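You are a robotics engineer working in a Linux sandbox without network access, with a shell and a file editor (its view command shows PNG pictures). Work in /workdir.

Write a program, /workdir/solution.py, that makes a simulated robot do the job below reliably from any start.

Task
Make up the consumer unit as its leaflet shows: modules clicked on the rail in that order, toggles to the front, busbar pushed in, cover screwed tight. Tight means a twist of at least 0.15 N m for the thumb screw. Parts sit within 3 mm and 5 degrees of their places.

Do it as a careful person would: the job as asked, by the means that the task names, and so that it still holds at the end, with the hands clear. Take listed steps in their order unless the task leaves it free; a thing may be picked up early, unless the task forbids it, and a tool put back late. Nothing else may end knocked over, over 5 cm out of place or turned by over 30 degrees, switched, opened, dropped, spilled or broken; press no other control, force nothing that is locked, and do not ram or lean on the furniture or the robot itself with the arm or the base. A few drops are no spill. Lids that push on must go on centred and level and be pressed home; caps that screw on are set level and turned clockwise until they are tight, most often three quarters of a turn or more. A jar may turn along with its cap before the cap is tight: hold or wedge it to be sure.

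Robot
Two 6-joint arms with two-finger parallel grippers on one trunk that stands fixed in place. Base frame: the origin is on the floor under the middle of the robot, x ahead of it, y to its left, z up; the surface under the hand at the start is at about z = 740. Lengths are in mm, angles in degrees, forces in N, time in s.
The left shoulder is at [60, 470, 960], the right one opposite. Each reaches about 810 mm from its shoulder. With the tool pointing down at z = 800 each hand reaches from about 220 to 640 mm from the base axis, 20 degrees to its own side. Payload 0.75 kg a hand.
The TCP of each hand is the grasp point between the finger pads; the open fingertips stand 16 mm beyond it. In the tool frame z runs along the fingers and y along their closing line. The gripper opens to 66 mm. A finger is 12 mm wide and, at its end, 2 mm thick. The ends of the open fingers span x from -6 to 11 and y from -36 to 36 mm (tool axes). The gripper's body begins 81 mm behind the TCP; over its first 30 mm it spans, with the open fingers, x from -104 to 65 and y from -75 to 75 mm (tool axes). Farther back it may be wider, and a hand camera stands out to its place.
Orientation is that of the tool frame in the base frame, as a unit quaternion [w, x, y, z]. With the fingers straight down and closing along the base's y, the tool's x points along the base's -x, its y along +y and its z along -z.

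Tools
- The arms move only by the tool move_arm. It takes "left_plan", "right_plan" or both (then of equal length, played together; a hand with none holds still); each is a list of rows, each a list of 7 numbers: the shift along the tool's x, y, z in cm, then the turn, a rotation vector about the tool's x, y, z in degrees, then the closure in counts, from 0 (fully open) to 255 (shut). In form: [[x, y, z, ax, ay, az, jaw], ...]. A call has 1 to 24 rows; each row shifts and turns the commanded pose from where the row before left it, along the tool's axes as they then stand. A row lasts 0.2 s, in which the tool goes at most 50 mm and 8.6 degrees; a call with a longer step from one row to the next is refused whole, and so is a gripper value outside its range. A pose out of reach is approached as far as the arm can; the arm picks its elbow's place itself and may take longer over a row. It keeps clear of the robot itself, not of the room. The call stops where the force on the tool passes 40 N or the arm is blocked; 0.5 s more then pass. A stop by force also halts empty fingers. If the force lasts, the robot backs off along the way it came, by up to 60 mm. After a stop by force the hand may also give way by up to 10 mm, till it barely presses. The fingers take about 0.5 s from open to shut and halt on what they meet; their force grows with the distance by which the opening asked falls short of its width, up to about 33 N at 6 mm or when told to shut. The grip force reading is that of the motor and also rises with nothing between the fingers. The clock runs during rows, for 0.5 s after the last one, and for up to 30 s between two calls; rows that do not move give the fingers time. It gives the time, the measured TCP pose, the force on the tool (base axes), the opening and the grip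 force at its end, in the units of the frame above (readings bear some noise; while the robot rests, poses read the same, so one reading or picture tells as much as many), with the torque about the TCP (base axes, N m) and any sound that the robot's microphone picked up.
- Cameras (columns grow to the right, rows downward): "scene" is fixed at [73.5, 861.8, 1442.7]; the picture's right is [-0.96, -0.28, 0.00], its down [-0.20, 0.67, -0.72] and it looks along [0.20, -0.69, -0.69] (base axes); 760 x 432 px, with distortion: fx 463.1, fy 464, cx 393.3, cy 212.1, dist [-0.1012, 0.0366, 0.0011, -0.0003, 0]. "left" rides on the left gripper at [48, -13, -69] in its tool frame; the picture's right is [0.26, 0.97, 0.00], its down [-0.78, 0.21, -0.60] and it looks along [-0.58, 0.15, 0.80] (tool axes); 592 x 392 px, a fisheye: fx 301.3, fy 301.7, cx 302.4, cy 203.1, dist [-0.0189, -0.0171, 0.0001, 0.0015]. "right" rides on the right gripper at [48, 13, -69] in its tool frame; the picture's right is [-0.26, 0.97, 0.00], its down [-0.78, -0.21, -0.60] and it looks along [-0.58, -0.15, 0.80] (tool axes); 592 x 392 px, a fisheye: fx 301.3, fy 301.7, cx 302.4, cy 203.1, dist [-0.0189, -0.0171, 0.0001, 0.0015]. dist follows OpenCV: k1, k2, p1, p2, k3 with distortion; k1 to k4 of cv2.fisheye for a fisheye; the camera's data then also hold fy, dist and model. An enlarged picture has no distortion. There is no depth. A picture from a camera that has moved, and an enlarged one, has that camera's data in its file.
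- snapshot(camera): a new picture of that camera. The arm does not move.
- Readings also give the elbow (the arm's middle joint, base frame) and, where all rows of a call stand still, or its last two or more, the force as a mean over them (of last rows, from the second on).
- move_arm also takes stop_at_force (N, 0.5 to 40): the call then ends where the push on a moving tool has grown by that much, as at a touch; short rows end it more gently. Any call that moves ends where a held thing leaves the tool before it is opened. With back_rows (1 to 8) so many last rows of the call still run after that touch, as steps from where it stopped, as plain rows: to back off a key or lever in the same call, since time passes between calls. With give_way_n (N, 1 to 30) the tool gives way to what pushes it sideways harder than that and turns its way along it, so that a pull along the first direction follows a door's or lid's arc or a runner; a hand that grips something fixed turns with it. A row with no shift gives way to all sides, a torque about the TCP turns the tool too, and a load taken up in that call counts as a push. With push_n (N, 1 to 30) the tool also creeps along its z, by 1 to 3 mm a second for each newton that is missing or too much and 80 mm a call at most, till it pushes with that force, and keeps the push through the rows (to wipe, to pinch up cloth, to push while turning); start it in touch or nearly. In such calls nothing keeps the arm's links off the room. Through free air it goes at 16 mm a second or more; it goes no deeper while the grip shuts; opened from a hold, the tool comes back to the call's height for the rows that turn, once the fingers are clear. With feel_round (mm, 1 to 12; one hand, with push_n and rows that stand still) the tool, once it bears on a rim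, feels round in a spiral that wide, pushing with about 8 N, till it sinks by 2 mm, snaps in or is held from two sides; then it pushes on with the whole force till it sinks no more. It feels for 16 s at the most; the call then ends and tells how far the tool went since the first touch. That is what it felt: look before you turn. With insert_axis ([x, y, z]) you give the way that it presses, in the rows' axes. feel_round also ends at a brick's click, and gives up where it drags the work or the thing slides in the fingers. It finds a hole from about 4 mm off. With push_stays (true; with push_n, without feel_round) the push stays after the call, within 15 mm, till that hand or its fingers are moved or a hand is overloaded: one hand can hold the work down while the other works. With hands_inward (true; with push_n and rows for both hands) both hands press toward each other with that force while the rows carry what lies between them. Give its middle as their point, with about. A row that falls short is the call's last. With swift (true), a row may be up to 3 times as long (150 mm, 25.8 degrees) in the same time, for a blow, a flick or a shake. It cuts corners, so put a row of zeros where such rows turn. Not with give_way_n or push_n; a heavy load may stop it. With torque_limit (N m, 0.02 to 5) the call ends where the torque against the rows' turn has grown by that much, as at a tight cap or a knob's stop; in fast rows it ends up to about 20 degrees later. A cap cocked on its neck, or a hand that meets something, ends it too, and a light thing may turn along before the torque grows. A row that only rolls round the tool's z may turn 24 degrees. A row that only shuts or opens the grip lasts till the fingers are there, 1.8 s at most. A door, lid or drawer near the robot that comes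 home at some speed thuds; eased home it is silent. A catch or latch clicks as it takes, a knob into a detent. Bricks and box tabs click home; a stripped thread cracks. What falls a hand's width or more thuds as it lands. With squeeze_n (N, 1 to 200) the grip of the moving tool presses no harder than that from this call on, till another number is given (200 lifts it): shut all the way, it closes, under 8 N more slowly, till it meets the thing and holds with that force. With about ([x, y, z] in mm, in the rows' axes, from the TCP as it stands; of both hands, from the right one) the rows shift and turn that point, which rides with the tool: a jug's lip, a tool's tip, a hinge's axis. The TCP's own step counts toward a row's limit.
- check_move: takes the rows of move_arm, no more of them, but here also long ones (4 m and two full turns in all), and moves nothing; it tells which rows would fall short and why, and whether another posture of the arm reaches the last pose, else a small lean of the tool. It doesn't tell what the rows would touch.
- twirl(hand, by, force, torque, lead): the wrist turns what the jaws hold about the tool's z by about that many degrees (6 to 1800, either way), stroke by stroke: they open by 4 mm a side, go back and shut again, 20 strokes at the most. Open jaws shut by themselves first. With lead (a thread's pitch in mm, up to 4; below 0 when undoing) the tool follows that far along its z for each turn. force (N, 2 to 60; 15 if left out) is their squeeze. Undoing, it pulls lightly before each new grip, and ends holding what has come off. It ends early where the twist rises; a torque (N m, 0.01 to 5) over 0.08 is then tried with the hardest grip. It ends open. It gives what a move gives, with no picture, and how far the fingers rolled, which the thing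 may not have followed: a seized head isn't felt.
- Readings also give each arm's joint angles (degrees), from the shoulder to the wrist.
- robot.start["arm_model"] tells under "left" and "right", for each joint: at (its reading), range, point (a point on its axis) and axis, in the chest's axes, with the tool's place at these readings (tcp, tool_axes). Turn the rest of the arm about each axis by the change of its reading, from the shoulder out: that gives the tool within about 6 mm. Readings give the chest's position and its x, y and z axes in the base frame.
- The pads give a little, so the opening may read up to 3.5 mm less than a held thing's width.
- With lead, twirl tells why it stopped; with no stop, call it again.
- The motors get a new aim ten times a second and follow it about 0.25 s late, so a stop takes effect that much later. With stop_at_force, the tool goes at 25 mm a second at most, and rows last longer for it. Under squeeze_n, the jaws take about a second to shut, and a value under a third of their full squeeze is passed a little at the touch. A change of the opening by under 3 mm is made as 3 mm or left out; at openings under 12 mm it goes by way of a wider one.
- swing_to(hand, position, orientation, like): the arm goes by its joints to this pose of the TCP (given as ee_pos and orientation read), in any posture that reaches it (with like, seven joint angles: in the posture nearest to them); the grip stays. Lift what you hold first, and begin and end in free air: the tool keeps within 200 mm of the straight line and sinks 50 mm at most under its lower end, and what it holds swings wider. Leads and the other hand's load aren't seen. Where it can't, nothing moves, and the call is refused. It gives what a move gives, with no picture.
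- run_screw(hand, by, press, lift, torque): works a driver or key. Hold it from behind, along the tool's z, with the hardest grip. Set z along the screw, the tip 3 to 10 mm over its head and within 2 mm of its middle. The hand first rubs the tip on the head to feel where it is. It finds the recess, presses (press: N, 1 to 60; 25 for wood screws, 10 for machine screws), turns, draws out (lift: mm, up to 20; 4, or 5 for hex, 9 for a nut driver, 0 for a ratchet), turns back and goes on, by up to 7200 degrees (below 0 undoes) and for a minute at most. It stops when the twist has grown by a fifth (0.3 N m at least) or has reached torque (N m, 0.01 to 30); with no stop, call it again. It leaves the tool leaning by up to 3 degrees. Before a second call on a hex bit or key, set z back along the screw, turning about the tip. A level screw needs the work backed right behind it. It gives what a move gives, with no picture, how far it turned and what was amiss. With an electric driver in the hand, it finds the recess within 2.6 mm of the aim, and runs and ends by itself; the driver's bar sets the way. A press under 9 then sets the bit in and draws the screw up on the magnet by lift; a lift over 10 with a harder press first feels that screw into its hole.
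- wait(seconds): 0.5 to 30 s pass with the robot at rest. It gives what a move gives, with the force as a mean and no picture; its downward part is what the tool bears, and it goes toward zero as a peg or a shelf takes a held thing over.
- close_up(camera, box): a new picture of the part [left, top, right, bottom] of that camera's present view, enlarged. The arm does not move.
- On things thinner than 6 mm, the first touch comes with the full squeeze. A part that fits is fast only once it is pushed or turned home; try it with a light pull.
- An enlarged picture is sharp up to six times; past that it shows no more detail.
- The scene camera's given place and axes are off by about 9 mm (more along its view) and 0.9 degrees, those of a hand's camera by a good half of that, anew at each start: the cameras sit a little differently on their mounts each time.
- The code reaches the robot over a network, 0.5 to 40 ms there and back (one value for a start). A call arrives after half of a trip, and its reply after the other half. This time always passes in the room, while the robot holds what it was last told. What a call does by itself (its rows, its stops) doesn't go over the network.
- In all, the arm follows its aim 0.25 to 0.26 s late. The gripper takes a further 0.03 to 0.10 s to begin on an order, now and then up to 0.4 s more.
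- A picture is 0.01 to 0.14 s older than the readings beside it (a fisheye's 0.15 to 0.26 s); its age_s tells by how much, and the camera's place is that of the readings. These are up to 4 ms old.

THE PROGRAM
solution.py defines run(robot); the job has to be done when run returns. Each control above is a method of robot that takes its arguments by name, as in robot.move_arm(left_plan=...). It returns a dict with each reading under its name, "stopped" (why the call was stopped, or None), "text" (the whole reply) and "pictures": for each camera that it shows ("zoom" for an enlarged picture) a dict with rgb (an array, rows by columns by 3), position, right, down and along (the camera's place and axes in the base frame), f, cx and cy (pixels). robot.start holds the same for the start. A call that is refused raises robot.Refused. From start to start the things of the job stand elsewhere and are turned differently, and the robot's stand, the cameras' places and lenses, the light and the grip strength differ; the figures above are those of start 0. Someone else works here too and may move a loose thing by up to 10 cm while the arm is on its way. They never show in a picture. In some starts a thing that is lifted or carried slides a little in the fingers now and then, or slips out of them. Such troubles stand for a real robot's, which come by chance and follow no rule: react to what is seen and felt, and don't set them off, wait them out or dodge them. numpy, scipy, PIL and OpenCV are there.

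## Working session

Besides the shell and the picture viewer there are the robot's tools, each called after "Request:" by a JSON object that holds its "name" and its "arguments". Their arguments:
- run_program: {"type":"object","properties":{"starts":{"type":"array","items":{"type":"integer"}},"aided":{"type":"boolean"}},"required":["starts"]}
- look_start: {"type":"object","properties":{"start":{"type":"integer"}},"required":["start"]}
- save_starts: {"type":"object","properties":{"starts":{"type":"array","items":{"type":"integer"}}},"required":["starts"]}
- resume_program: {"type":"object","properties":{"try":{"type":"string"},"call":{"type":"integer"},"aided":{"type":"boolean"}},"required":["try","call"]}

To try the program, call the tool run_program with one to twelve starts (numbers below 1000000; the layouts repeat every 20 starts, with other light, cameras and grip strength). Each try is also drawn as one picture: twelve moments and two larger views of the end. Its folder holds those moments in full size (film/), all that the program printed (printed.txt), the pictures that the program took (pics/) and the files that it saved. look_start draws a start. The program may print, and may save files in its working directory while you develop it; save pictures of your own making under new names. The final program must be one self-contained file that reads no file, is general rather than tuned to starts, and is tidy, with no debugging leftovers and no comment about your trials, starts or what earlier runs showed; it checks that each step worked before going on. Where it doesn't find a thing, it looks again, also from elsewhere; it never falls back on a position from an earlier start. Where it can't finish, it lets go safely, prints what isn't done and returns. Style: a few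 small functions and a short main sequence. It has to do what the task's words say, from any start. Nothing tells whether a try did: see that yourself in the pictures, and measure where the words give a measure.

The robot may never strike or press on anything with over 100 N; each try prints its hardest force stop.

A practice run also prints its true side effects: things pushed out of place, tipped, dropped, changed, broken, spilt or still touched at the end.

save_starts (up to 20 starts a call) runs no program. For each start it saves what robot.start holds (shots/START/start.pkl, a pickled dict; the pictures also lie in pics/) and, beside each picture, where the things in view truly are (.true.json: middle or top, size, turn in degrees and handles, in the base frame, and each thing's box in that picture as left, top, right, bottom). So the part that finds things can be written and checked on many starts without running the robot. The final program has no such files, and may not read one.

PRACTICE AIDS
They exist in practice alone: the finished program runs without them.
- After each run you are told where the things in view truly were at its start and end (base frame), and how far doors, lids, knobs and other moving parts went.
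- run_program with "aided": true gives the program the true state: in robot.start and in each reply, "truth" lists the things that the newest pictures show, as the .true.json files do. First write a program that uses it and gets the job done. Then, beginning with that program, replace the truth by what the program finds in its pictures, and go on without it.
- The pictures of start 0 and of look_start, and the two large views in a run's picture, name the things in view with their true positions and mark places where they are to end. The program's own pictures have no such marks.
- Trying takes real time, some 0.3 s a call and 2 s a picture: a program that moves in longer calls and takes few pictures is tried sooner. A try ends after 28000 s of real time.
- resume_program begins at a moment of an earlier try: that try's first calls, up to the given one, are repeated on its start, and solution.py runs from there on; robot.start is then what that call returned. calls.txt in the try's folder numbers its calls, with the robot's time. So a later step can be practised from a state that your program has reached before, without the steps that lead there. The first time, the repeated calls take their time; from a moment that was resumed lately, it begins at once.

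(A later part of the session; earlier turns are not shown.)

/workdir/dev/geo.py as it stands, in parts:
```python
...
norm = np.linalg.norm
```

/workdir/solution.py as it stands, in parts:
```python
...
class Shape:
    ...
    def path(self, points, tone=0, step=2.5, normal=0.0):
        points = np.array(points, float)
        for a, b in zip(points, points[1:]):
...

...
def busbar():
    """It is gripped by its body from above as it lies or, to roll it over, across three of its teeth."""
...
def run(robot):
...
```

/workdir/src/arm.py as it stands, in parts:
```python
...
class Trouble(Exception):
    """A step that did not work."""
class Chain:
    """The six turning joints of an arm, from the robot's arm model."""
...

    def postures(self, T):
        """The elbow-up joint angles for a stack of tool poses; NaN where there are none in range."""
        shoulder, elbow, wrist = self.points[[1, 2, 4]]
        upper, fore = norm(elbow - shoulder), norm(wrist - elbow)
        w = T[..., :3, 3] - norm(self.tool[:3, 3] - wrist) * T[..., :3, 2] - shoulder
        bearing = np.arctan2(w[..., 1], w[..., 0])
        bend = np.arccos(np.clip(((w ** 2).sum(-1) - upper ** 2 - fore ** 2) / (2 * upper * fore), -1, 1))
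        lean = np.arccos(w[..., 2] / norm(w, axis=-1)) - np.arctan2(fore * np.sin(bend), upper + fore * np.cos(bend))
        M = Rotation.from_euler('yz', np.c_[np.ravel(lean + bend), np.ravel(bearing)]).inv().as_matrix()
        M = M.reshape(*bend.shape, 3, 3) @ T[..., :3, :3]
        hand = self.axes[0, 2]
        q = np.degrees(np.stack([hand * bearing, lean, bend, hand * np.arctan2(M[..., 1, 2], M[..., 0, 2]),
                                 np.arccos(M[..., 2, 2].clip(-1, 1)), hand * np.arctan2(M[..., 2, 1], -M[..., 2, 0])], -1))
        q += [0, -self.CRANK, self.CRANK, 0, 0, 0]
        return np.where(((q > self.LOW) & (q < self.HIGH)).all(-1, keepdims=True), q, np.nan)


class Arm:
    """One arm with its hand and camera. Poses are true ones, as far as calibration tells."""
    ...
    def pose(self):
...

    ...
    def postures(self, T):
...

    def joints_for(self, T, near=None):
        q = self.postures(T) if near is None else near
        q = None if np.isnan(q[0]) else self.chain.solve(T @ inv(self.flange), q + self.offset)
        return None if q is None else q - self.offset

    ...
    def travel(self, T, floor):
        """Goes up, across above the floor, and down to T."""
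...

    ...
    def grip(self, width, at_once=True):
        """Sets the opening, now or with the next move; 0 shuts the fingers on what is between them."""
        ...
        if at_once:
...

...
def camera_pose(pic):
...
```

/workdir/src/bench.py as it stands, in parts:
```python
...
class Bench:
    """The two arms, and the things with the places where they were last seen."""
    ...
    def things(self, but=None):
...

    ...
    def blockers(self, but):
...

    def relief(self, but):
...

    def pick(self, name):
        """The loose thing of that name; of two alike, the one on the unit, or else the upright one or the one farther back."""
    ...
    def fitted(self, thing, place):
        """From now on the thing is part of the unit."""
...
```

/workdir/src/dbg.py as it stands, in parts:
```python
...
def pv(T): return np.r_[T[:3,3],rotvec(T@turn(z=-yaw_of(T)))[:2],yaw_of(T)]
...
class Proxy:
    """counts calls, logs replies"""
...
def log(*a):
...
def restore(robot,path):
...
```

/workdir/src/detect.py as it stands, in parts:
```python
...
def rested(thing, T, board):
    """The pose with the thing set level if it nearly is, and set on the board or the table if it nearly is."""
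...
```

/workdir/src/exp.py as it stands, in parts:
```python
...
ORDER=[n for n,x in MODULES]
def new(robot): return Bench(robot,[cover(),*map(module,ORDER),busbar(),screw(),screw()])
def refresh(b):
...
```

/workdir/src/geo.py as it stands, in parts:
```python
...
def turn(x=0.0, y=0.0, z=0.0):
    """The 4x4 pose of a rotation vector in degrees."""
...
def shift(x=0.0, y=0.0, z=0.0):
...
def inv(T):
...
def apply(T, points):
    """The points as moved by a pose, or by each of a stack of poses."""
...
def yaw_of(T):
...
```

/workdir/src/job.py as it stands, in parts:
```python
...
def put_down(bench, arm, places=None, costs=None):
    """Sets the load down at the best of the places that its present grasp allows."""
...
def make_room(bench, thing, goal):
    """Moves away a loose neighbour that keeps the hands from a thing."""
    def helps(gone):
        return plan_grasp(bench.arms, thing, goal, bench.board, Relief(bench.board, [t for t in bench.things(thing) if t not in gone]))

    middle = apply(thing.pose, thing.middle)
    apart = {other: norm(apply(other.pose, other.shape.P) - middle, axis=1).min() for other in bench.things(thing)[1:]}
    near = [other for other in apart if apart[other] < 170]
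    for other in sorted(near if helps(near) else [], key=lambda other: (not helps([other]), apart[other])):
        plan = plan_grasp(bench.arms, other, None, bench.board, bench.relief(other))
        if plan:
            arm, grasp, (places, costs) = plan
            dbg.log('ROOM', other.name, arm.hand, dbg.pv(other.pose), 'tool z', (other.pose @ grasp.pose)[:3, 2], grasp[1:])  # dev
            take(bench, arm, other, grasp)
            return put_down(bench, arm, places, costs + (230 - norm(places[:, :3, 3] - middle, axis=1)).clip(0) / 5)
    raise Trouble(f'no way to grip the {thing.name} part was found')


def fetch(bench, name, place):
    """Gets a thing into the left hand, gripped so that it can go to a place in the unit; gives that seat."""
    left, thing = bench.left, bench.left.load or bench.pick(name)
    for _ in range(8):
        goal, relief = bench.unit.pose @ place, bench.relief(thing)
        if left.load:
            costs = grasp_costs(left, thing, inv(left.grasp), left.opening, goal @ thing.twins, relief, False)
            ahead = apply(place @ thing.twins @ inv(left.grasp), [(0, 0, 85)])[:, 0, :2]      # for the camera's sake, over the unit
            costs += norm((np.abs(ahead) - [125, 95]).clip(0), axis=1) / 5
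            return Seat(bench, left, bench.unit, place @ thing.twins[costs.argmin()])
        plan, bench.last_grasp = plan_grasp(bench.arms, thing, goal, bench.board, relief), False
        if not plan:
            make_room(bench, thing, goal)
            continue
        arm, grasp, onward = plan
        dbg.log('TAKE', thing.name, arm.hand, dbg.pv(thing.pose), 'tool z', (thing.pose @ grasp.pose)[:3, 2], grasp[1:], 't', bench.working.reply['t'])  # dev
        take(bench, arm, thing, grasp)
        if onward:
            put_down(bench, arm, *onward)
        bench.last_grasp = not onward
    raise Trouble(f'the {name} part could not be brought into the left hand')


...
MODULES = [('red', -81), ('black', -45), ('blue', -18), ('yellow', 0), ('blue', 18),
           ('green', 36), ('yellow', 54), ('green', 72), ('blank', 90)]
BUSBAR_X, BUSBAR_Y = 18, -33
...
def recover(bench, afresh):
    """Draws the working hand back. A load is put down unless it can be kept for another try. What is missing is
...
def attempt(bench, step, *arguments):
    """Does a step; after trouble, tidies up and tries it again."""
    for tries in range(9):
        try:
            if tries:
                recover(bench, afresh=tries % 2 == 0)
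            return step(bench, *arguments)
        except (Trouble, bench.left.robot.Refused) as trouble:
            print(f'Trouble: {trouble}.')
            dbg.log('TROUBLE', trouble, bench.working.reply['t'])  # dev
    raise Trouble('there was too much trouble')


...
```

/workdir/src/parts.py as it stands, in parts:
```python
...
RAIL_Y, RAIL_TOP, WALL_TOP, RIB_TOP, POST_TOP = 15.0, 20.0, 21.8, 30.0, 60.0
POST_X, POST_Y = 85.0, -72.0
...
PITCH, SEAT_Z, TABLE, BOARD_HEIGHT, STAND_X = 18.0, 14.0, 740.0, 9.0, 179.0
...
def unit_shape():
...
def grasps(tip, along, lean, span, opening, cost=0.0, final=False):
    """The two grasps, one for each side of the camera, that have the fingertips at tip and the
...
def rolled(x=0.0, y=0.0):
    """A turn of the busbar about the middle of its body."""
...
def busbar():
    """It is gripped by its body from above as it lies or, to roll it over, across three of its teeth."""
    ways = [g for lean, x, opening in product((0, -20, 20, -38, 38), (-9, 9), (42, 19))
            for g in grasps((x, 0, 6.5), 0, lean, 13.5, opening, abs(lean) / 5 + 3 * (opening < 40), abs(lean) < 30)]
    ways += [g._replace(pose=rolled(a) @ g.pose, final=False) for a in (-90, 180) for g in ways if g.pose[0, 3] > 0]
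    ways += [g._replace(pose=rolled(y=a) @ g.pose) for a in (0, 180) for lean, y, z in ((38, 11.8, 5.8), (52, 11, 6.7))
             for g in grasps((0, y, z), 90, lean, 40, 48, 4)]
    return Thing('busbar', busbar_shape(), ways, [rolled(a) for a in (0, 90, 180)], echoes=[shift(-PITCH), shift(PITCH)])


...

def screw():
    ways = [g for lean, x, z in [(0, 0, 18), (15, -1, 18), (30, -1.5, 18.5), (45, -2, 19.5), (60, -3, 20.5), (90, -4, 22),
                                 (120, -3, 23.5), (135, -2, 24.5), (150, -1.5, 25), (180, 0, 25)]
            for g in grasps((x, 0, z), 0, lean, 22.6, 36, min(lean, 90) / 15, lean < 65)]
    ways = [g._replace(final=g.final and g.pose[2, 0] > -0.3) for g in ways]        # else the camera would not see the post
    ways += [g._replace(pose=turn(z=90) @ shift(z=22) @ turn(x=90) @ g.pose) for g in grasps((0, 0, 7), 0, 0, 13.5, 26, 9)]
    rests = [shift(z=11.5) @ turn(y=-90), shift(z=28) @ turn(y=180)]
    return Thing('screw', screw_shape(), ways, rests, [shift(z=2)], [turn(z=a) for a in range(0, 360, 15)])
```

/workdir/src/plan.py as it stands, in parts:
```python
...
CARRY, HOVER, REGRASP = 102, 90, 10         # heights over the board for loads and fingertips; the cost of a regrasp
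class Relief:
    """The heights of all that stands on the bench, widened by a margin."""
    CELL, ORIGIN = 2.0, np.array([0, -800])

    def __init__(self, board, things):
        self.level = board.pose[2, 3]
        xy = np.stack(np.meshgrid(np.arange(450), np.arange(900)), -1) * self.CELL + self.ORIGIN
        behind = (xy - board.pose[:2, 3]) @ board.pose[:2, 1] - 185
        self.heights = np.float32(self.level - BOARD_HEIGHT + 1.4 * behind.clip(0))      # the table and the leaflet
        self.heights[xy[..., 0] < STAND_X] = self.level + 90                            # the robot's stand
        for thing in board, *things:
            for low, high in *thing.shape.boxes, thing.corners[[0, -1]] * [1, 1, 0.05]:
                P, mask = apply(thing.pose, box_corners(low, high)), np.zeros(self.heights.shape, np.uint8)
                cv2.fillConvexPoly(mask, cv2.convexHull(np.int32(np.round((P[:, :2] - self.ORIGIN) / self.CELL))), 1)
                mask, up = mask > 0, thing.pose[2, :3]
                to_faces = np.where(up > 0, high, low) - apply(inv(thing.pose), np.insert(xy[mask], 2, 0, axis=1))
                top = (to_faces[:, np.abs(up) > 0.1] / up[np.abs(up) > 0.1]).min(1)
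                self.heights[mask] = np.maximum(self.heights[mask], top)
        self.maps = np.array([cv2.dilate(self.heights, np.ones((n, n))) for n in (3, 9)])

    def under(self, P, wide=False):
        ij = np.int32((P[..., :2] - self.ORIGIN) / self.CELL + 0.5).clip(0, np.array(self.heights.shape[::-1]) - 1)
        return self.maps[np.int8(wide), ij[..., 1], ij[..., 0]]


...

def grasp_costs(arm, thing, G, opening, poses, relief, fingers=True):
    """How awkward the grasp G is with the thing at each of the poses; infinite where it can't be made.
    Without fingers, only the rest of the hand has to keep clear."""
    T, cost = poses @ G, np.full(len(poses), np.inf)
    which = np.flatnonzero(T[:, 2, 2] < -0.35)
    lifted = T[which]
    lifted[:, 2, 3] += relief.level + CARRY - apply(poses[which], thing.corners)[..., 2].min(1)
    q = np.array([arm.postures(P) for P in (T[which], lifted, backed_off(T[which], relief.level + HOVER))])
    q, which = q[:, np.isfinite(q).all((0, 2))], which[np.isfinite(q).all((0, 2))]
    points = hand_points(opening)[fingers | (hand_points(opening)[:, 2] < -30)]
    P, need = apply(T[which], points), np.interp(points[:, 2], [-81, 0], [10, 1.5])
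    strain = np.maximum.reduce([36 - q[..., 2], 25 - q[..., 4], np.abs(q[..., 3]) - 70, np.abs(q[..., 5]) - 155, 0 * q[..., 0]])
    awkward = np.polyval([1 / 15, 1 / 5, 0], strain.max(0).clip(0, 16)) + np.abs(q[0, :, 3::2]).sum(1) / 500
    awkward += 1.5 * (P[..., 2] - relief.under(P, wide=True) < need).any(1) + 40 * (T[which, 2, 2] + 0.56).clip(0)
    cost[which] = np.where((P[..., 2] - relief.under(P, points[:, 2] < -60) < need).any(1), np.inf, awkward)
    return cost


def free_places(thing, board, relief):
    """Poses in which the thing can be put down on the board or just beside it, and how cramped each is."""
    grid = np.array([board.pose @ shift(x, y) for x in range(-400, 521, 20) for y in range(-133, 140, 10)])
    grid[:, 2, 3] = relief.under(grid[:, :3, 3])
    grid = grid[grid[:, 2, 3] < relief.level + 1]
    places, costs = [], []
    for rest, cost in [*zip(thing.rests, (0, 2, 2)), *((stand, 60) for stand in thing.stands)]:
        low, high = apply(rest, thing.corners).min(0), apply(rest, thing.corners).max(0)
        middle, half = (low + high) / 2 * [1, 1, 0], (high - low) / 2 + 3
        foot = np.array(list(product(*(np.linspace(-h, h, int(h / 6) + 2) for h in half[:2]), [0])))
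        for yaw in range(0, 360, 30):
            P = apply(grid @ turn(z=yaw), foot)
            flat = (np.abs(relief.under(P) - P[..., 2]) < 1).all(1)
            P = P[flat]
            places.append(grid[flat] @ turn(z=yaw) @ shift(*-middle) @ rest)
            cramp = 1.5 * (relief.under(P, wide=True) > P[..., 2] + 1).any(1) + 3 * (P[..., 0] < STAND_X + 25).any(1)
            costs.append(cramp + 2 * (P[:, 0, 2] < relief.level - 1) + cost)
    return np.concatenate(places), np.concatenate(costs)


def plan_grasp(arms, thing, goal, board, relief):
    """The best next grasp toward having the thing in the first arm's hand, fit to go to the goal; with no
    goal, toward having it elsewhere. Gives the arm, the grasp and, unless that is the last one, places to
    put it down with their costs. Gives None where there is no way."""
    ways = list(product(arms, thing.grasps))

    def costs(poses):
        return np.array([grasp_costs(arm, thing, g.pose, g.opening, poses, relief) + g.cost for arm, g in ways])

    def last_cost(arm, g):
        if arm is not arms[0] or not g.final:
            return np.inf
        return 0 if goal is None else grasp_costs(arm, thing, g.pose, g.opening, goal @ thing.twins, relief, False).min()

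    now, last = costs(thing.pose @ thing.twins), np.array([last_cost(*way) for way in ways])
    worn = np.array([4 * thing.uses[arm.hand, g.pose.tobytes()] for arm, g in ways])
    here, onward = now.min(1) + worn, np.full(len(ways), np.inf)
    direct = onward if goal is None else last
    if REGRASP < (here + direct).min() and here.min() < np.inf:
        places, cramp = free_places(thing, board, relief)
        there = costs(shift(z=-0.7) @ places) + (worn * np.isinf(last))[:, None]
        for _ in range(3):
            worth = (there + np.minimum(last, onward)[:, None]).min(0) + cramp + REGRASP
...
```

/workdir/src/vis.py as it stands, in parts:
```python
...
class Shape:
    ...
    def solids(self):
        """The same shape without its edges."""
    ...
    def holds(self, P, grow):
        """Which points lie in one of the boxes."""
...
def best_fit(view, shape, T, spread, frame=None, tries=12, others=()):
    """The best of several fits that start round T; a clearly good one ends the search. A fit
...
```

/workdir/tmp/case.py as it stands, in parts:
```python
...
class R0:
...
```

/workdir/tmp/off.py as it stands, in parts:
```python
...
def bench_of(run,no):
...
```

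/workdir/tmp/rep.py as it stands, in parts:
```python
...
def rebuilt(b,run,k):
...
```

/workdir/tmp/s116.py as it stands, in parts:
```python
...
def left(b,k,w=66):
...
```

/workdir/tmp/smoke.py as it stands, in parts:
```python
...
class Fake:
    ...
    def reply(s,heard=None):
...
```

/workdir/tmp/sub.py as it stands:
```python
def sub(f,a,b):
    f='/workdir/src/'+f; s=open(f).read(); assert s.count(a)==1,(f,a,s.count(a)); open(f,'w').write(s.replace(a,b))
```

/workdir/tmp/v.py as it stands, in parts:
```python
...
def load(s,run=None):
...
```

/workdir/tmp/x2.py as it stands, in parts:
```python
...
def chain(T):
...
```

```bash
cd /workdir/tmp; cat > mc.py <<'E'
"""share of fallen poses that have no grasp"""
from case import *
import dbg; dbg.log=lambda *a:0
def bench(no,stage):
    b=refresh(restore(R0(),f'/workdir/runs/046_start{no}/ck_1.pkl'))
    b.unit.shape=unit_shape()
    for n,x in MODULES: b.fitted([t for t in b.loose if t.name==n][0],shift(x,RAIL_Y,SEAT_Z))
    if stage>0:
        b.fitted(b.pick('busbar'),shift(BUSBAR_X,BUSBAR_Y,RIB_TOP))
    if stage>1:
        b.unit.shape=b.unit.shape.solids(); b.fitted(b.pick('cover'),shift(z=WALL_TOP))
        b.loose.remove(b.pick('screw'))
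    return b
def samples(b,th,n,rng):
    others=[b.board,*b.things(th)]; out=[]; base=th.pose.copy()
    while len(out)<n:
        if th.name=='busbar':
            T=shift(*rng.normal(size=2)*[18,22])@base@turn(z=rng.normal()*14)@rolled(rng.choice([0,90,180],p=[.6,.2,.2]))
            T[2,3]+=b.level-apply(T,th.shape.P)[:,2].min()
        else:
            c=base[:2,3]+rng.normal(size=2)*45 if rng.random()<.6 else apply(b.unit.pose,[*rng.uniform([-190,-150],[190,170]),0])[:2]
            T=shift(*c,b.level)@turn(z=rng.uniform(0,360))@(th.rests[0] if rng.random()<.85 else th.rests[1])@shift(z=0)
        P=apply(T,th.shape.P); m=apply(inv(b.board.pose),apply(T,th.middle))
        if abs(m[1])>150:
            if (np.abs(apply(inv(b.board.pose),P)[:,1])<150).any(): continue
            T=shift(z=-9)@T; P=apply(T,th.shape.P)
            if m[1]>180: continue
        if any(o.shape.holds(apply(inv(o.pose),P+[0,0,1]),0).any() for o in others): continue
        u=apply(inv(b.unit.pose),P)
        if ((np.abs(u[:,0])<125)&(np.abs(u[:,1])<95)).any(): continue
        out.append(T)
    return out
def feasible(b,th,T,rel):
    return min(grasp_costs(a,th,g.pose,g.opening,T@th.twins,rel).min()+g.cost for a in b.arms for g in th.grasps)
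def table(b,th,Ts,rel):
    S=np.concatenate([T@th.twins for T in Ts])
    return np.array([(grasp_costs(a,th,g.pose,g.opening,S,rel)+g.cost).reshape(len(Ts),-1).min(1) for a in b.arms for g in th.grasps]).min(0)
if __name__=='__main__':
  for name,stage in ('busbar',0),('screw',2):
    tot=[]
    for no in 200,203,206,209,212,214,215,218:
        b=bench(no,stage); th=b.pick(name); Ts=samples(b,th,60,np.random.default_rng(no)); rel=b.relief(th)
        c=table(b,th,Ts,rel); tot.append(np.isinf(c).mean())
        print(name,no,'unit',b.unit.pose[:2,3].round(),'none %.2f'%np.isinf(c).mean(),[tuple(np.int32(np.r_[apply(inv(b.unit.pose)@T,th.middle)[:2],yaw_of(inv(b.unit.pose)@T@inv(th.rests[0]))]).tolist()) for T,x in zip(Ts,c) if np.isinf(x)][:7],flush=True)
    print(name,np.mean(tot))
E
time python3 mc.py; sed -n '/^class Shape/,/^class View/p' ../src/vis.py | head -80
```

```text
busbar 200 unit [304. 162.] none 0.00 []
busbar 203 unit [333. 317.] none 0.07 [(-14, 111, -1), (-40, 114, 1), (-62, 110, -2), (-14, 115, -2)]
busbar 206 unit [300. 124.] none 0.02 [(-15, 119, 8)]
busbar 209 unit [399. 269.] none 0.05 [(-40, 117, -6), (-70, 109, 1), (-39, 113, 4)]
busbar 212 unit [344. 248.] none 0.02 [(-43, 108, 4)]
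busbar 214 unit [352. 171.] none 0.00 []
busbar 215 unit [303. 360.] none 0.00 []
busbar 218 unit [342. 134.] none 0.02 [(-88, 118, 172)]
busbar 0.020833333333333332
screw 200 unit [304. 162.] none 0.25 [(75, -146, 154), (-50, -112, -178), (45, 118, 120), (158, 29, -111), (157, 198, -111), (121, 172, -111), (106, 112, -48)]
screw 203 unit [333. 317.] none 0.25 [(141, 62, -175), (166, -128, 117), (142, -134, -61), (137, 43, -175), (-2, -136, 121), (-131, -154, 136), (81, -132, -109)]
screw 206 unit [300. 124.] none 0.22 [(91, 207, -168), (142, -2, -23), (112, 114, 41), (55, 203, -132), (129, 113, 19), (65, 112, 71), (-200, -119, -12)]
screw 209 unit [399. 269.] none 0.22 [(150, 40, 25), (179, 159, -146), (103, 115, 125), (100, 203, 48), (120, 112, 141), (132, 112, 29), (-28, 110, 141)]
screw 212 unit [344. 248.] none 0.10 [(107, 206, 142), (58, -118, -67), (36, 114, 116), (24, 112, 142), (-146, 19, 142), (2, 202, -87)]
screw 214 unit [352. 171.] none 0.30 [(150, 100, -111), (60, 110, -17), (179, 159, 160), (206, 160, -27), (16, -116, -111), (169, 163, -111), (221, 154, -43)]
screw 215 unit [303. 360.] none 0.28 [(163, 203, -128), (171, -153, 29), (8, -133, -166), (103, 109, -128), (145, 117, -128), (162, 58, -128), (155, -92, 55)]
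screw 218 unit [342. 134.] none 0.35 [(111, 198, -46), (154, 171, -46), (92, 109, -156), (-45, 115, 126), (98, 110, 161), (79, 115, 173), (153, -70, -9)]
screw 0.24583333333333332
class Shape:
    """Edge samples and solid boxes of a thing. Loops run anticlockwise as seen; their tone tells
    whether the inside is darker (-1), brighter (+1), either (0), or by which colour it differs.
    Samples on a round face carry its normal and count only where they lie on the outline."""

    def __init__(self):
        self.P, self.D, self.N, self.tone = np.zeros((4, 0, 3))
        self.boxes = np.zeros((0, 2, 3))

    def add(self, P, D, tone, normal=0.0):
        self.P = np.r_[self.P, P]
        self.D = np.r_[self.D, np.broadcast_to(D, P.shape)]
        self.N = np.r_[self.N, np.broadcast_to(normal, P.shape)]
        self.tone = np.r_[self.tone, np.broadcast_to(tone if np.ndim(tone) else np.array([0.5, 0.5, 1]) * tone, P.shape)]

    def path(self, points, tone=0, step=2.5, normal=0.0):
        points = np.array(points, float)
            n = max(1, int(norm(b - a) / step))
            self.add(a + np.outer((np.arange(n) + 1) / (n + 1), b - a), unit_vector(b - a), tone, normal)

    def rect(self, x0, x1, y0, y1, z, tone=0, step=2.5):
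        self.path([(x0, y0, z), (x1, y0, z), (x1, y1, z), (x0, y1, z), (x0, y0, z)], tone, step)

    def ring(self, x, y, z, r, tone=0, n=12):
        a = np.arange(n) * 2 * np.pi / n
        self.add(np.c_[x + r * np.cos(a), y + r * np.sin(a), z + 0 * a], np.c_[-np.sin(a), np.cos(a), 0 * a], tone)

    def solid(self, x0, x1, y0, y1, z0, z1):
        self.boxes = np.r_[self.boxes, [np.sort([[x0, y0, z0], [x1, y1, z1]], axis=0)]]

    def block(self, x0, x1, y0, y1, z0, z1, tone=0, step=2.5):
        """A solid box with its top and upright edges."""
        self.solid(x0, x1, y0, y1, z0, z1)
        self.rect(*sorted([x0, x1]), *sorted([y0, y1]), z1, tone, step)
        for x in x0, x1:
            for y in y0, y1:
                self.path([(x, y, z0), (x, y, z1)], 0, step)

    def cylinder(self, r, z0, z1, step=1.5):
        for a in np.radians(np.arange(0, 360, 15)):
            x, y = r * np.cos(a), r * np.sin(a)
            self.path([(x, y, z0), (x, y, z1)], 0, step, np.array([x, y, 0]) / r)
            if x > 0.01 and y > 0.01:
                self.solid(-0.95 * x, 0.95 * x, -0.95 * y, 0.95 * y, z0, z1)

    def join(self, other, offset):
        """Takes in another shape that has been fixed to this one at an offset."""
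        self.add(other.P + offset, other.D, other.tone, other.N)
        self.boxes = np.r_[self.boxes, other.boxes + offset]
        buried = self.holds(self.P, -0.2)
        self.P, self.D, self.N, self.tone = (a[~buried] for a in (self.P, self.D, self.N, self.tone))

    def solids(self):
        """The same shape without its edges."""
        bare = Shape()
        bare.boxes = self.boxes
        return bare

    def holds(self, P, grow):
        """Which points lie in one of the boxes."""
        return ((P[:, None] > self.boxes[:, 0] - grow) & (P[:, None] < self.boxes[:, 1] + grow)).all(2).any(1)

    def hides(self, P, eye, grow):
        """Which points lie behind one of the boxes, as seen from the eye."""
        ray = (eye - P)[:, None] + 1e-9
        a, b = (self.boxes[:, 0] - grow - P[:, None]) / ray, (self.boxes[:, 1] + grow - P[:, None]) / ray
        near, far = np.minimum(a, b).max(2), np.maximum(a, b).min(2)
        return ((near < far) & (far > 0) & (near < 1)).any(1)

    def seen_from(self, eye):
        """Which samples face the eye."""
        on_outline = np.abs((self.N * unit_vector(eye - self.P)).sum(1)) < 0.14
        return on_outline & ~self.hides(self.P, eye, -0.15)


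def visible(view, shape, T, others):
    """Which samples of the shape at T the view shows."""
    ok = shape.seen_from(apply(inv(T), view.pose[:3, 3]))
    ok[ok] = view.shows(apply(T, shape.P[ok]), others)
real	0m9.454s
user	0m9.904s
sys	0m0.203s
```

```bash
cd /workdir/tmp; cat > mc2.py <<'E'
from mc import *
def sets():
    S={}
    S['old']=screw().grasps
    S['narrow']=[g._replace(opening=29,cost=g.cost+4) for g in S['old'] if g.span>20]
    S['shaft']=[g for lean,x,z in [(60,-2.5,4.5),(75,-3,4),(90,-3,4),(105,-3,4.5),(120,-3,5),(135,-3,6),(150,-2,7),(165,-1,8),(180,0,8)] for g in grasps((x,0,z),0,lean,4,14,14)]
    S['more']=[g for lean,x,z in [(75,-3,21),(105,-3,23),(165,-1,25),(75,-1.5,21),(90,-1.5,22),(105,-1.5,23),(60,-1.5,20.5),(120,-1.5,23.5),(180,0,22),(165,-1,22),(150,-1.5,22)] for g in grasps((x,0,z),0,lean,22.6,30,9)]
    S['axial']=[g._replace(pose=turn(z=90) @ shift(z=22) @ turn(x=90) @ g.pose) for d,o in((7,20),(2,22)) for g in grasps((0, 0, d), 0, 0, 13.5, o, 12)]
    return S
R={}; INFO=[]
for no in 200,203,206,209,212,214,215,218:
    b=bench(no,2); th=b.pick('screw'); Ts=samples(b,th,80,np.random.default_rng(no)); rel=b.relief(th)
    for k,G in sets().items():
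        th.grasps=G; R.setdefault(k,[]).extend(np.isfinite(table(b,th,Ts,rel)))
    INFO+=[(no,*np.int32(np.r_[apply(inv(b.unit.pose)@T,th.middle)[:2],np.degrees(np.arctan2(*(inv(b.unit.pose)@T)[1::-1,2])) if T[2,2]>-.5 else 999,apply(T,th.middle)[:2]]).tolist()) for T in Ts]
R={k:np.array(v) for k,v in R.items()}
for k in R: print(k,'%.3f'%(1-(R['old']|R[k]).mean()),'with shaft %.3f'%(1-(R['old']|R['shaft']|R[k]).mean()))
ok=np.any(list(R.values()),0); print('all',1-ok.mean()); print([i for i,o in zip(INFO,ok) if not o])
E
time python3 mc2.py
```

```text
old 0.255 with shaft 0.119
narrow 0.242 with shaft 0.116
shaft 0.119 with shaft 0.119
more 0.156 with shaft 0.105
axial 0.239 with shaft 0.106
all 0.09531250000000002
[(200, 75, -146, -25, 155, 88), (200, -50, -112, 1, 191, 213), (200, 106, 112, 131, 413, 53), (200, 108, 116, -119, 418, 51), (200, 125, -116, -7, 184, 38), (200, 136, -138, 42, 162, 27), (203, -2, -136, -58, 196, 318), (203, -131, -154, -43, 177, 446), (203, 81, -132, 70, 200, 234), (203, 104, -118, -145, 214, 211), (203, 15, -112, 64, 220, 300), (203, 97, -156, -113, 177, 218), (203, 147, 72, 130, 406, 170), (203, 51, -124, 62, 209, 264), (203, -90, -129, -32, 202, 406), (203, -47, -134, -122, 197, 363), (203, 102, -155, -65, 177, 213), (206, 142, -2, 156, 299, -18), (206, 112, 114, -138, 415, 13), (206, 129, 113, -160, 415, -4), (206, 65, 112, -108, 413, 60), (206, -200, -119, 167, 178, 323), (206, -38, -136, -161, 162, 160), (206, 42, -153, -154, 147, 79), (209, 103, 115, -54, 511, 161), (209, 132, 112, -150, 508, 133), (209, -113, -108, 172, 293, 385), (209, 87, 113, -70, 509, 178), (209, 50, 114, 111, 511, 215), (212, 58, -118, 112, 225, 189), (212, -95, -120, 64, 223, 343), (214, 60, 110, 162, 464, 115), (214, 107, 111, 54, 467, 68), (214, 114, 115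, -61, 472, 61), (214, 125, 110, -8, 467, 50), (214, -131, -111, -70, 235, 298), (214, 150, 102, 128, 461, 24), (214, -28, -137, -65, 213, 193), (215, 171, -153, -150, 150, 186), (215, 8, -133, 13, 168, 350), (215, -183, -130, -151, 169, 541), (215, -22, -118, -154, 184, 380), (215, 29, -157, -56, 145, 328), (215, 134, -107, -153, 196, 223), (215, -130, -98, 154, 202, 489), (215, -80, -143, 156, 157, 438), (215, 86, -147, -38, 156, 272), (215, 153, -68, 157, 235, 205), (215, 100, -147, -148, 156, 257), (215, 35, -160, -117, 142, 322), (215, 117, -160, -114, 143, 240), (218, 92, 109, 23, 451, 40), (218, 98, 110, -18, 452, 34), (218, 90, 120, -155, 461, 42), (218, -128, -159, -99, 184, 264), (218, 135, 115, -31, 456, -2), (218, 124, 101, 0, 442, 8), (218, 92, 210, 15, 551, 38), (218, 56, -138, 136, 203, 78), (218, -35, -138, -53, 204, 170), (218, 121, 110, 109, 451, 11)]
real	0m11.864s
user	0m11.639s
sys	0m0.228s
```

```bash
cd /workdir/tmp; cat > mc3.py <<'E'
from mc import *
exec(open('mc2.py').read().split('R={}')[0])
R={}; INFO=[]
for no in 200,203,206,209,212,214,215,218:
    b=bench(no,2); th=b.pick('screw'); Ts=samples(b,th,80,np.random.default_rng(no)); rel=b.relief(th)
    Ts=[T for T in Ts if apply(T,th.middle)[0]>215]
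    for m,f in ('norm',lambda h:cv2.dilate(h,np.ones((3,3)))),('bare',lambda h:h),('erode',lambda h:cv2.erode(h,np.ones((3,3)))):
      rel.maps[0]=f(rel.heights)
      for k,G in sets().items():
        th.grasps=G; R.setdefault((m,k),[]).extend(np.isfinite(table(b,th,Ts,rel)))
    INFO+=[(no,*np.int32(np.r_[apply(inv(b.unit.pose)@T,th.middle)[:2],np.degrees(np.arctan2(*(inv(b.unit.pose)@T)[1::-1,2])) if T[2,2]>-.5 else 999,apply(T,th.middle)[:2]]).tolist()) for T in Ts]
R={k:np.array(v) for k,v in R.items()}
for m in 'norm','bare','erode':
  for c in ['old'],['old','shaft'],['old','shaft','axial'],['old','shaft','more'],['old','shaft','more','axial'],list(sets()):
    ok=np.any([R[m,k] for k in c],0); print(m,c,'%.3f'%(1-ok.mean()))
print([i for i,o in zip(INFO,ok) if not o])
E
time python3 mc3.py
```

```text
norm ['old'] 0.209
norm ['old', 'shaft'] 0.074
norm ['old', 'shaft', 'axial'] 0.061
norm ['old', 'shaft', 'more'] 0.059
norm ['old', 'shaft', 'more', 'axial'] 0.049
norm ['old', 'narrow', 'shaft', 'more', 'axial'] 0.049
bare ['old'] 0.167
bare ['old', 'shaft'] 0.047
bare ['old', 'shaft', 'axial'] 0.044
bare ['old', 'shaft', 'more'] 0.037
bare ['old', 'shaft', 'more', 'axial'] 0.035
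bare ['old', 'narrow', 'shaft', 'more', 'axial'] 0.035
erode ['old'] 0.142
erode ['old', 'shaft'] 0.027
erode ['old', 'shaft', 'axial'] 0.024
erode ['old', 'shaft', 'more'] 0.020
erode ['old', 'shaft', 'more', 'axial'] 0.019
erode ['old', 'narrow', 'shaft', 'more', 'axial'] 0.019
[(203, 15, -112, 64, 220, 300), (209, 103, 115, -54, 511, 161), (209, -113, -108, 172, 293, 385), (209, 87, 113, -70, 509, 178), (214, 60, 110, 162, 464, 115), (214, 107, 111, 54, 467, 68), (214, 114, 115, -61, 472, 61), (214, 150, 102, 128, 461, 24), (218, 92, 109, 23, 451, 40), (218, 98, 110, -18, 452, 34), (218, 92, 210, 15, 551, 38)]
real	0m21.586s
user	0m22.084s
sys	0m0.126s
```

```bash
cd /workdir/tmp; grep -n "under(\|\.maps\b\|relief\b" ../src/detect.py; cat > e48.py <<'E'
from sub import *
sub('plan.py','''    """The heights of all that stands on the bench, widened by a margin."""
    CELL, ORIGIN = 2.0, np.array([0, -800])
''','''    """The heights of all that stands on the bench, with four margins round it."""
    CELL, ORIGIN = 2.0, np.array([0, -800])
    GRAZING, BARE, SLIM, AMPLE = range(4)
''')
sub('plan.py','''        self.maps = np.array([cv2.dilate(self.heights, np.ones((n, n))) for n in (3, 9)])

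    def under(self, P, wide=False):''','''        self.maps = np.array([cv2.erode(self.heights, np.ones((3, 3))), *(cv2.dilate(self.heights, np.ones((n, n))) for n in (1, 3, 9))])

    def under(self, P, margin=SLIM):''')
sub('plan.py','self.maps[np.int8(wide), ij','self.maps[margin, ij')
sub('plan.py','def grasp_costs(arm, thing, G, opening, poses, relief, fingers=True):','def grasp_costs(arm, thing, G, opening, poses, relief, fingers=True, margin=Relief.SLIM):')
sub('plan.py','''    awkward += 1.5 * (P[..., 2] - relief.under(P, wide=True) < need).any(1) + 40 * (T[which, 2, 2] + 0.56).clip(0)
    cost[which] = np.where((P[..., 2] - relief.under(P, points[:, 2] < -60) < need).any(1), np.inf, awkward)
''','''    awkward += 25 * ((q < Chain.LOW + 4) | (q > Chain.HIGH - 4))[..., 3:].any((0, 2))
    awkward += 1.5 * (P[..., 2] - relief.under(P, Relief.AMPLE) < need).any(1) + 40 * (T[which, 2, 2] + 0.56).clip(0)
    margins = np.where(points[:, 2] < -60, Relief.AMPLE, margin)
    cost[which] = np.where((P[..., 2] - relief.under(P, margins) < need).any(1), np.inf, awkward)
''')
sub('plan.py','relief.under(P, wide=True) > P','relief.under(P, Relief.AMPLE) > P')
sub('plan.py','def plan_grasp(arms, thing, goal, board, relief):','def plan_grasp(arms, thing, goal, board, relief, margin=Relief.SLIM):')
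sub('plan.py','''put it down with their costs. Gives None where there is no way."""''','''put it down with their costs. Gives None where there is no way with that margin round the fingers."""''')
sub('plan.py','''    def costs(poses):
        return np.array([grasp_costs(arm, thing, g.pose, g.opening, poses, relief) + g.cost for arm, g in ways])''','''    def costs(poses, margin=Relief.SLIM):
        return np.array([grasp_costs(arm, thing, g.pose, g.opening, poses, relief, True, margin) + g.cost for arm, g in ways])''')
sub('plan.py','costs(thing.pose @ thing.twins), np','costs(thing.pose @ thing.twins, margin), np')
sub('job.py','''    """Moves away a loose neighbour that keeps the hands from a thing."""''','''    """Moves away a loose neighbour that keeps the hands from a thing. Tells whether there was one."""''')
sub('job.py','''            return put_down(bench, arm, places, costs + (230 - norm(places[:, :3, 3] - middle, axis=1)).clip(0) / 5)
    raise Trouble(f'no way to grip the {thing.name} part was found')
''','''            put_down(bench, arm, places, costs + (230 - norm(places[:, :3, 3] - middle, axis=1)).clip(0) / 5)
            return True
    return False
''')
sub('job.py','''        plan, bench.last_grasp = plan_grasp(bench.arms, thing, goal, bench.board, relief), False
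        if not plan:
            make_room(bench, thing, goal)
            continue
        arm, grasp, onward = plan
''','''        planner = partial(plan_grasp, bench.arms, thing, goal, bench.board, relief)
        plan, bench.last_grasp = planner(), False
        if not plan and make_room(bench, thing, goal):
            continue
        dbg.log('CRAMPED') if not plan else 0  # dev
        plan = plan or planner(Relief.BARE) or planner(Relief.GRAZING)
        if not plan:
            raise Trouble(f'no way to grip the {name} part was found')
        arm, grasp, onward = plan
''')
sub('job.py','for tries in range(9):','for tries in range(13):')
sub('parts.py','''    """It is gripped by its body from above as it lies or, to roll it over, across three of its teeth."""''','''    """It is gripped by its body from above, near an end where its middle is hemmed in, or across three of its teeth."""''')
sub('parts.py','''    ways += [g._replace(pose=rolled(y=a) @ g.pose) for a in (0, 180) for lean, y, z in ((38, 11.8, 5.8), (52, 11, 6.7))
             for g in grasps((0, y, z), 90, lean, 40, 48, 4)]
''','''    ways += [g._replace(pose=rolled(a) @ g.pose) for a, x, lean in product((0, -90, 180), (-45, 45), (0, -25, 25))
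             for g in grasps((x, 0, 7), 0, lean, 13.5, 19, 12)]
    ways += [g._replace(pose=rolled(y=a) @ g.pose) for a in (0, 180)
             for lean, y, z, cost in ((0, 15.5, 4.5, 14), (38, 11.8, 5.8, 4), (52, 11, 6.7, 4))
             for g in grasps((0, y, z), 90, lean, 40, 48, cost)]
''')
sub('parts.py','''def screw():
''','''def screw():
    """It is gripped round its knob or, where it lies awkwardly, by the knob's faces or by its shaft."""
''')
sub('parts.py','''    rests = [shift(z=11.5)''','''    ways += [g._replace(cost=g.cost + 6 * (g.pose[2, 0] < 0))
             for lean, x, z in [(60, -2.5, 4.5), (75, -3, 4), (90, -3, 4), (105, -3, 4.5), (120, -3, 5), (140, -3, 6), (160, -1.5, 8), (180, 0, 8)]
             for g in grasps((x, 0, z), 0, lean, 4, 14, 14)]
    rests = [shift(z=11.5)''')
E
python3 e48.py; cat > c48.py <<'E'
from mc import *
from off import bench_of
from rep import rebuilt
import time
def staged(b,stage):
    b.unit.shape=unit_shape()
    for n,x in MODULES: b.fitted([t for t in b.loose if t.name==n][0],shift(x,RAIL_Y,SEAT_Z))
    if stage>0: b.fitted(b.pick('busbar'),shift(BUSBAR_X,BUSBAR_Y,RIB_TOP))
    if stage>1: b.unit.shape=b.unit.shape.solids(); b.fitted(b.pick('cover'),shift(z=WALL_TOP)); b.loose.remove(b.pick('screw'))
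    return b
def show(b,th,goal):
    for m in 2,1,0:
        t=time.time(); p=plan_grasp(b.arms,th,goal,b.board,b.relief(th),m)
        print(' margin',m,p and (p[0].hand,p[1][1:],p[1].pose[:3,3].round(),(th.pose@p[1].pose)[:3,2].round(2),p[0].postures(th.pose@p[1].pose).round()),'%.1f s'%(time.time()-t))
        if p: break
b=staged(bench_of('047_start129',129),0); th=b.pick('busbar'); v=rebuilt(b,'047_start129',588)
T,s=best_fit(v,th.shape,shift(515,295,b.level)@turn(z=-85),(8,8,1,1,1,4),None,40,b.blockers(th)); print(s,pv(inv(b.unit.pose)@T)); th.pose=rested(th,T,b.board)
show(b,th,b.unit.pose@shift(BUSBAR_X,-52,RIB_TOP))
b=staged(bench_of('047_start134',134),2); th=b.pick('screw'); v=rebuilt(b,'047_start134',775)
best=max((best_fit(v,th.shape,b.unit.pose@shift(x,y,25)@turn(x=a),(8,8,5,15,15,15),None,12,b.blockers(th)) for x in (160,170) for y in (130,140) for a in (-90,-110)),key=lambda r:r[1])
T=best[0]; print(best[1],apply(inv(b.unit.pose)@T,th.middle),(inv(b.unit.pose)@T)[:3,2]); th.pose=T
show(b,th,b.unit.pose@shift(-POST_X,POST_Y,POST_TOP-3))
v=rebuilt(b,'047_start134',797); j=json.load(open('/workdir/runs/047_start134/pics/797_zoom.json')); print(j.keys()); print(b.left.chain.postures(camera_pose(j)@inv(b.left.read_mount)).round())
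E
time python3 c48.py 2>&1 | tail -20
```

```text
115:    def rater(self, thing, relief):
116:        """A function that rates many poses at once, by the edges near their outlines, less their share sunk in the relief.
132:            return met / shown - 0.4 * (core[..., 2] < relief.under(core) - 4).mean(1)
136:    def rummage(self, thing, levels, relief):
143:        best, rate = np.argsort(met.ravel())[-25000:], self.rater(thing, relief)
  File "/workdir/tmp/c48.py", line 19, in <module>
    b=staged(bench_of('047_start134',134),2); th=b.pick('screw'); v=rebuilt(b,'047_start134',775)
             ~~~~~~~~^^^^^^^^^^^^^^^^^^^^
  File "/workdir/tmp/off.py", line 24, in bench_of
    r=Fake(run,no); b=r.b=new(r); b.survey()
                                  ~~~~~~~~^^
  File "/workdir/src/bench.py", line 102, in survey
    self.calibrate(arm)
    ~~~~~~~~~~~~~~^^^^^
  File "/workdir/src/bench.py", line 82, in calibrate
    view = arm.look(apply(unit.pose, unit.corners), 25 if len(seen) < 2 else 12)
  File "/workdir/src/arm.py", line 262, in look
    return self.picture([int(v) for v in np.clip([*(middle - half), *(middle + half)], 0, [592, 392] * 2)])
           ~~~~~~~~~~~~^^^^^^^^^^^^^^^^^^^^^^^^^^^^^^^^^^^^^^^^^^^^^^^^^^^^^^^^^^^^^^^^^^^^^^^^^^^^^^^^^^^^
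  File "/workdir/src/arm.py", line 248, in picture
    reply = self.robot.close_up(camera=self.hand, box=box)
  File "/workdir/tmp/off.py", line 18, in close_up
    a=getattr(s.b,camera); q=a.chain.postures(camera_pose(j)@inv(a.read_mount)); assert np.isfinite(q).all(); a.q=q
                                                                                        ~~~~~~~~~~~~~~~~~~^^
AssertionError
real	0m48.019s
user	0m46.150s
sys	0m0.890s
```

```bash
cd /workdir/tmp; python3 - <<'E'
s=open('c48.py').read()
s=s[:s.index("b=staged(bench_of('047_start134'")]+'''
b=bench(214,2); th=b.pick('screw')
for x,y,a in (165,138,-110),(168,140,-115),(162,142,-105):
    th.pose=b.unit.pose@shift(x,y,12)@turn(x=a)@shift(z=-22); print(apply(th.pose,th.middle),th.pose[:3,2])
    show(b,th,b.unit.pose@shift(-POST_X,POST_Y,POST_TOP-3))
j=json.load(open('/workdir/runs/047_start134/pics/797_zoom.json')); st=pickle.load(open('/workdir/shots/134/start.pkl','rb'))
class Q: start=st
a=Arm(Q,'left'); print(a.chain.postures(camera_pose(j)@inv(a.read_mount)).round())
'''
open('c48.py','w').write(s)
E
time python3 c48.py 2>&1 | tail -20
```

```text
0.9574900391700402 [-30.81 111.91   0.85  -0.13   0.15   7.17]
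 margin 2 ('left', (13.5, 19, 12, False), array([48.,  0., 23.]), array([-0.,  0., -1.]), array([ 27.,  45.,  77.,  -3.,  59., -60.])) 3.2 s
[489.88  11.81 762.05] [ 0.94  0.04 -0.34]
 margin 2 None 0.1 s
 margin 1 ('left', (13.5, 26, 9, False), array([23.,  2., 22.]), array([-0.21, -0.72, -0.66]), array([ 32.,  65.,  48.,  55.,  61., -74.])) 7.0 s
[492.24   8.91 762.64] [ 0.91  0.04 -0.42]
 margin 2 None 0.1 s
 margin 1 ('left', (4, 14, np.int64(14), False), array([ 6.,  0., -8.]), array([ 0.44, -0.15, -0.89]), array([  54.,   53.,   64.,  -22.,   39., -103.])) 6.9 s
[493.56  14.97 761.44] [ 0.97  0.04 -0.26]
 margin 2 ('left', (13.5, 26, 9, False), array([23.,  2., 22.]), array([-0.15, -0.71, -0.68]), array([ 33.,  62.,  54.,  55.,  56., -79.])) 5.9 s
[ 72.  64.  46. -47.  63.  92.]
real	0m24.191s
user	0m24.385s
sys	0m0.475s
```

```bash
cd /workdir/tmp; python3 -c "
import pickle;st=pickle.load(open('/workdir/shots/134/start.pkl','rb'));print(st['arm_model']['left']['range'])"; grep -n "LOW\|HIGH" ../src/*.py
```

```text
[[-175.0, 175.0], [-104.0, 70.0], [0.0, 0.0], [2.0, 178.0], [-175.0, 175.0], [-105.0, 126.0], [-175.0, 175.0]]
../src/arm.py:13:    LOW, HIGH = np.array([[-120, -60, 22, -120, 8, -171], [120, 66, 170, 120, 122, 171]])
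../src/arm.py:65:        return np.where(((q > self.LOW) & (q < self.HIGH)).all(-1, keepdims=True), q, np.nan)
../src/plan.py:55:    awkward += 25 * ((q < Chain.LOW + 4) | (q > Chain.HIGH - 4))[..., 3:].any((0, 2))
```

```bash
cd /workdir/tmp; grep -n "joints_for\|\.route(" ../src/*.py | grep -v "^../src/arm.py"; cat > e49.py <<'E'
from sub import *
sub('plan.py','''    awkward += 25 * ((q < Chain.LOW + 4) | (q > Chain.HIGH - 4))[..., 3:].any((0, 2))
''','')
sub('arm.py','''    def postures(self, T):
        """The elbow-up joint angles for a stack of tool poses; NaN where there are none in range."""''','''    def postures(self, T, slack=0):
        """The elbow-up joint angles for a stack of tool poses; NaN where there are none within slack of the planning range."""''')
sub('arm.py','((q > self.LOW) & (q < self.HIGH))','((q > self.LOW - slack) & (q < self.HIGH + slack))')
sub('arm.py','''    def postures(self, T):
        return self.chain.postures(T @ inv(self.flange)) - self.offset''','''    def postures(self, T, slack=0):
        return self.chain.postures(T @ inv(self.flange), slack) - self.offset''')
sub('arm.py','q = self.postures(T) if near is None else near','q = self.postures(T, 2.5) if near is None else near')
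E
python3 e49.py; cat >> ../src/exp.py <<'E'
def dropper(robot,cap=520):
    """practice only: drops the busbar or the screws on purpose and fetches them again"""
    import job
    seed=int(abs(robot.start['left_ee_pos'][0]*10+robot.start['right_ee_pos'][1]*1000)); rng=np.random.default_rng(seed)
    robot=Proxy(robot); robot.cap=robot.start['t']+cap; b=new(robot)
    def drop(b,name,spot):
        seat=fetch(b,name,shift(BUSBAR_X,-52,RIB_TOP) if name=='busbar' else shift(POST_X,POST_Y,POST_TOP-3)); a=b.left
        log('FETCHED',name,'t',a.reply['t'])
        if spot is None: return put_down(b,a)
        now=a.pose@a.grasp; T=shift(*(apply(b.unit.pose,spot)-apply(now,a.load.middle)))@a.pose
        if name=='busbar': T=b.unit.pose@shift(*spot)@turn(z=rng.choice([-8,8]))@inv(a.grasp)
        a.travel(T,b.level+CARRY); th=a.load; log('DROP',name,spot,'t',a.reply['t'])
        a.grip(a.span+8); a.grip(0); robot.seen.clear(); recover(b,False)
        log('FOUND',not th.lost,apply(inv(b.unit.pose)@th.pose,th.middle),(inv(b.unit.pose)@th.pose)[:3,2],[(t['name'],t['centre'],t['yaw']) for tr in robot.seen[-1:] for t in tr if name in t['name']])
    try:
        attempt(b,Bench.survey)
        for i,t in enumerate([t for t in b.loose if t.name in ORDER]): b.loose.remove(t); b.screws[1000+i]=t
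        if seed%3==0:
            for spot in (-40,113,30),(-30,111,30),None: attempt(b,drop,'busbar',spot)
        t=b.pick('busbar'); b.loose.remove(t); b.screws[2000]=t
        attempt(b,put_cover_on)
        t=b.pick('screw'); other=[s for s in b.loose if s is not t][0]; b.loose.remove(other); b.screws[2001]=other
        t.grasps=[g._replace(cost=g.cost-26) if g.span==4 else g for g in t.grasps]
        cheap=t.grasps
        take0=job.take
        def take1(bench,arm,thing,grasp):
            if grasp.span==4: thing.grasps=screw().grasps
            take0(bench,arm,thing,grasp); log('  took',grasp[1:],'w',arm.width)
        job.take=take1; t.grasps=screw().grasps
        for spot in [[(20,125,45),(150,130,45),(-20,140,45)],[(145,115,45),(-200,0,45),(0,118,45)]][seed%2]+[None]:
            attempt(b,drop,'screw',spot)
            t.grasps=[g._replace(cost=g.cost if g.span==4 else g.cost+30) for g in screw().grasps]
        log('DONE',b.working.reply['t'])
    except Trouble as e: print('NOT DONE',e); log('FAILED',e)
    except Cap: print('CAP'); log('CAP')
E
cd /workdir; cat stub.py; cat build.py | head -30
```

```text
import sys; sys.path.insert(0,'/workdir/src')
from exp import *
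def run(robot): work(robot,leaf=True)
"""builds the single-file program from src/ ; usage: python3 build.py out.py"""
import re,sys
LOCAL='geo vis parts arm calib detect plan bench job'.split()
out=[]
for m in LOCAL:
    lines=open(f'/workdir/src/{m}.py').read().split('\n')
    lines=[l for l in lines if not l.rstrip().endswith('# dev') and not re.match(r'from (%s) import \*'%'|'.join(LOCAL),l)]
    out.append('\n'.join(lines).strip('\n'))
head=open('/workdir/src/head.txt').read()
open(sys.argv[1],'w').write(head+'\n\n\n'.join(out)+'\n')
```

```bash
cd /workdir; python3 - <<'E'
s=open('src/exp.py').read()
s=s.replace("""        t.grasps=[g._replace(cost=g.cost-26) if g.span==4 else g for g in t.grasps]
        cheap=t.grasps
""","").replace("if grasp.span==4: thing.grasps=screw().grasps","if grasp.span==4: thing.uses.clear()").replace("job.take=take1; t.grasps=screw().grasps","job.take=take1")
s=s.replace("""            t.grasps=[g._replace(cost=g.cost if g.span==4 else g.cost+30) for g in screw().grasps]
""","""            for h,g in product(('left','right'),t.grasps): t.uses[h,g.pose.tobytes()]=0 if g.span==4 else 20
""")
open('src/exp.py','w').write(s)
open('solution.py','w').write("import sys; sys.path.insert(0,'/workdir/src')\nfrom exp import *\ndef run(robot): dropper(robot,cap=470)\n")
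E
cd src; python3 -c "from exp import *; print(len(screw().grasps),len(busbar().grasps))"
```

```text
38 128
```

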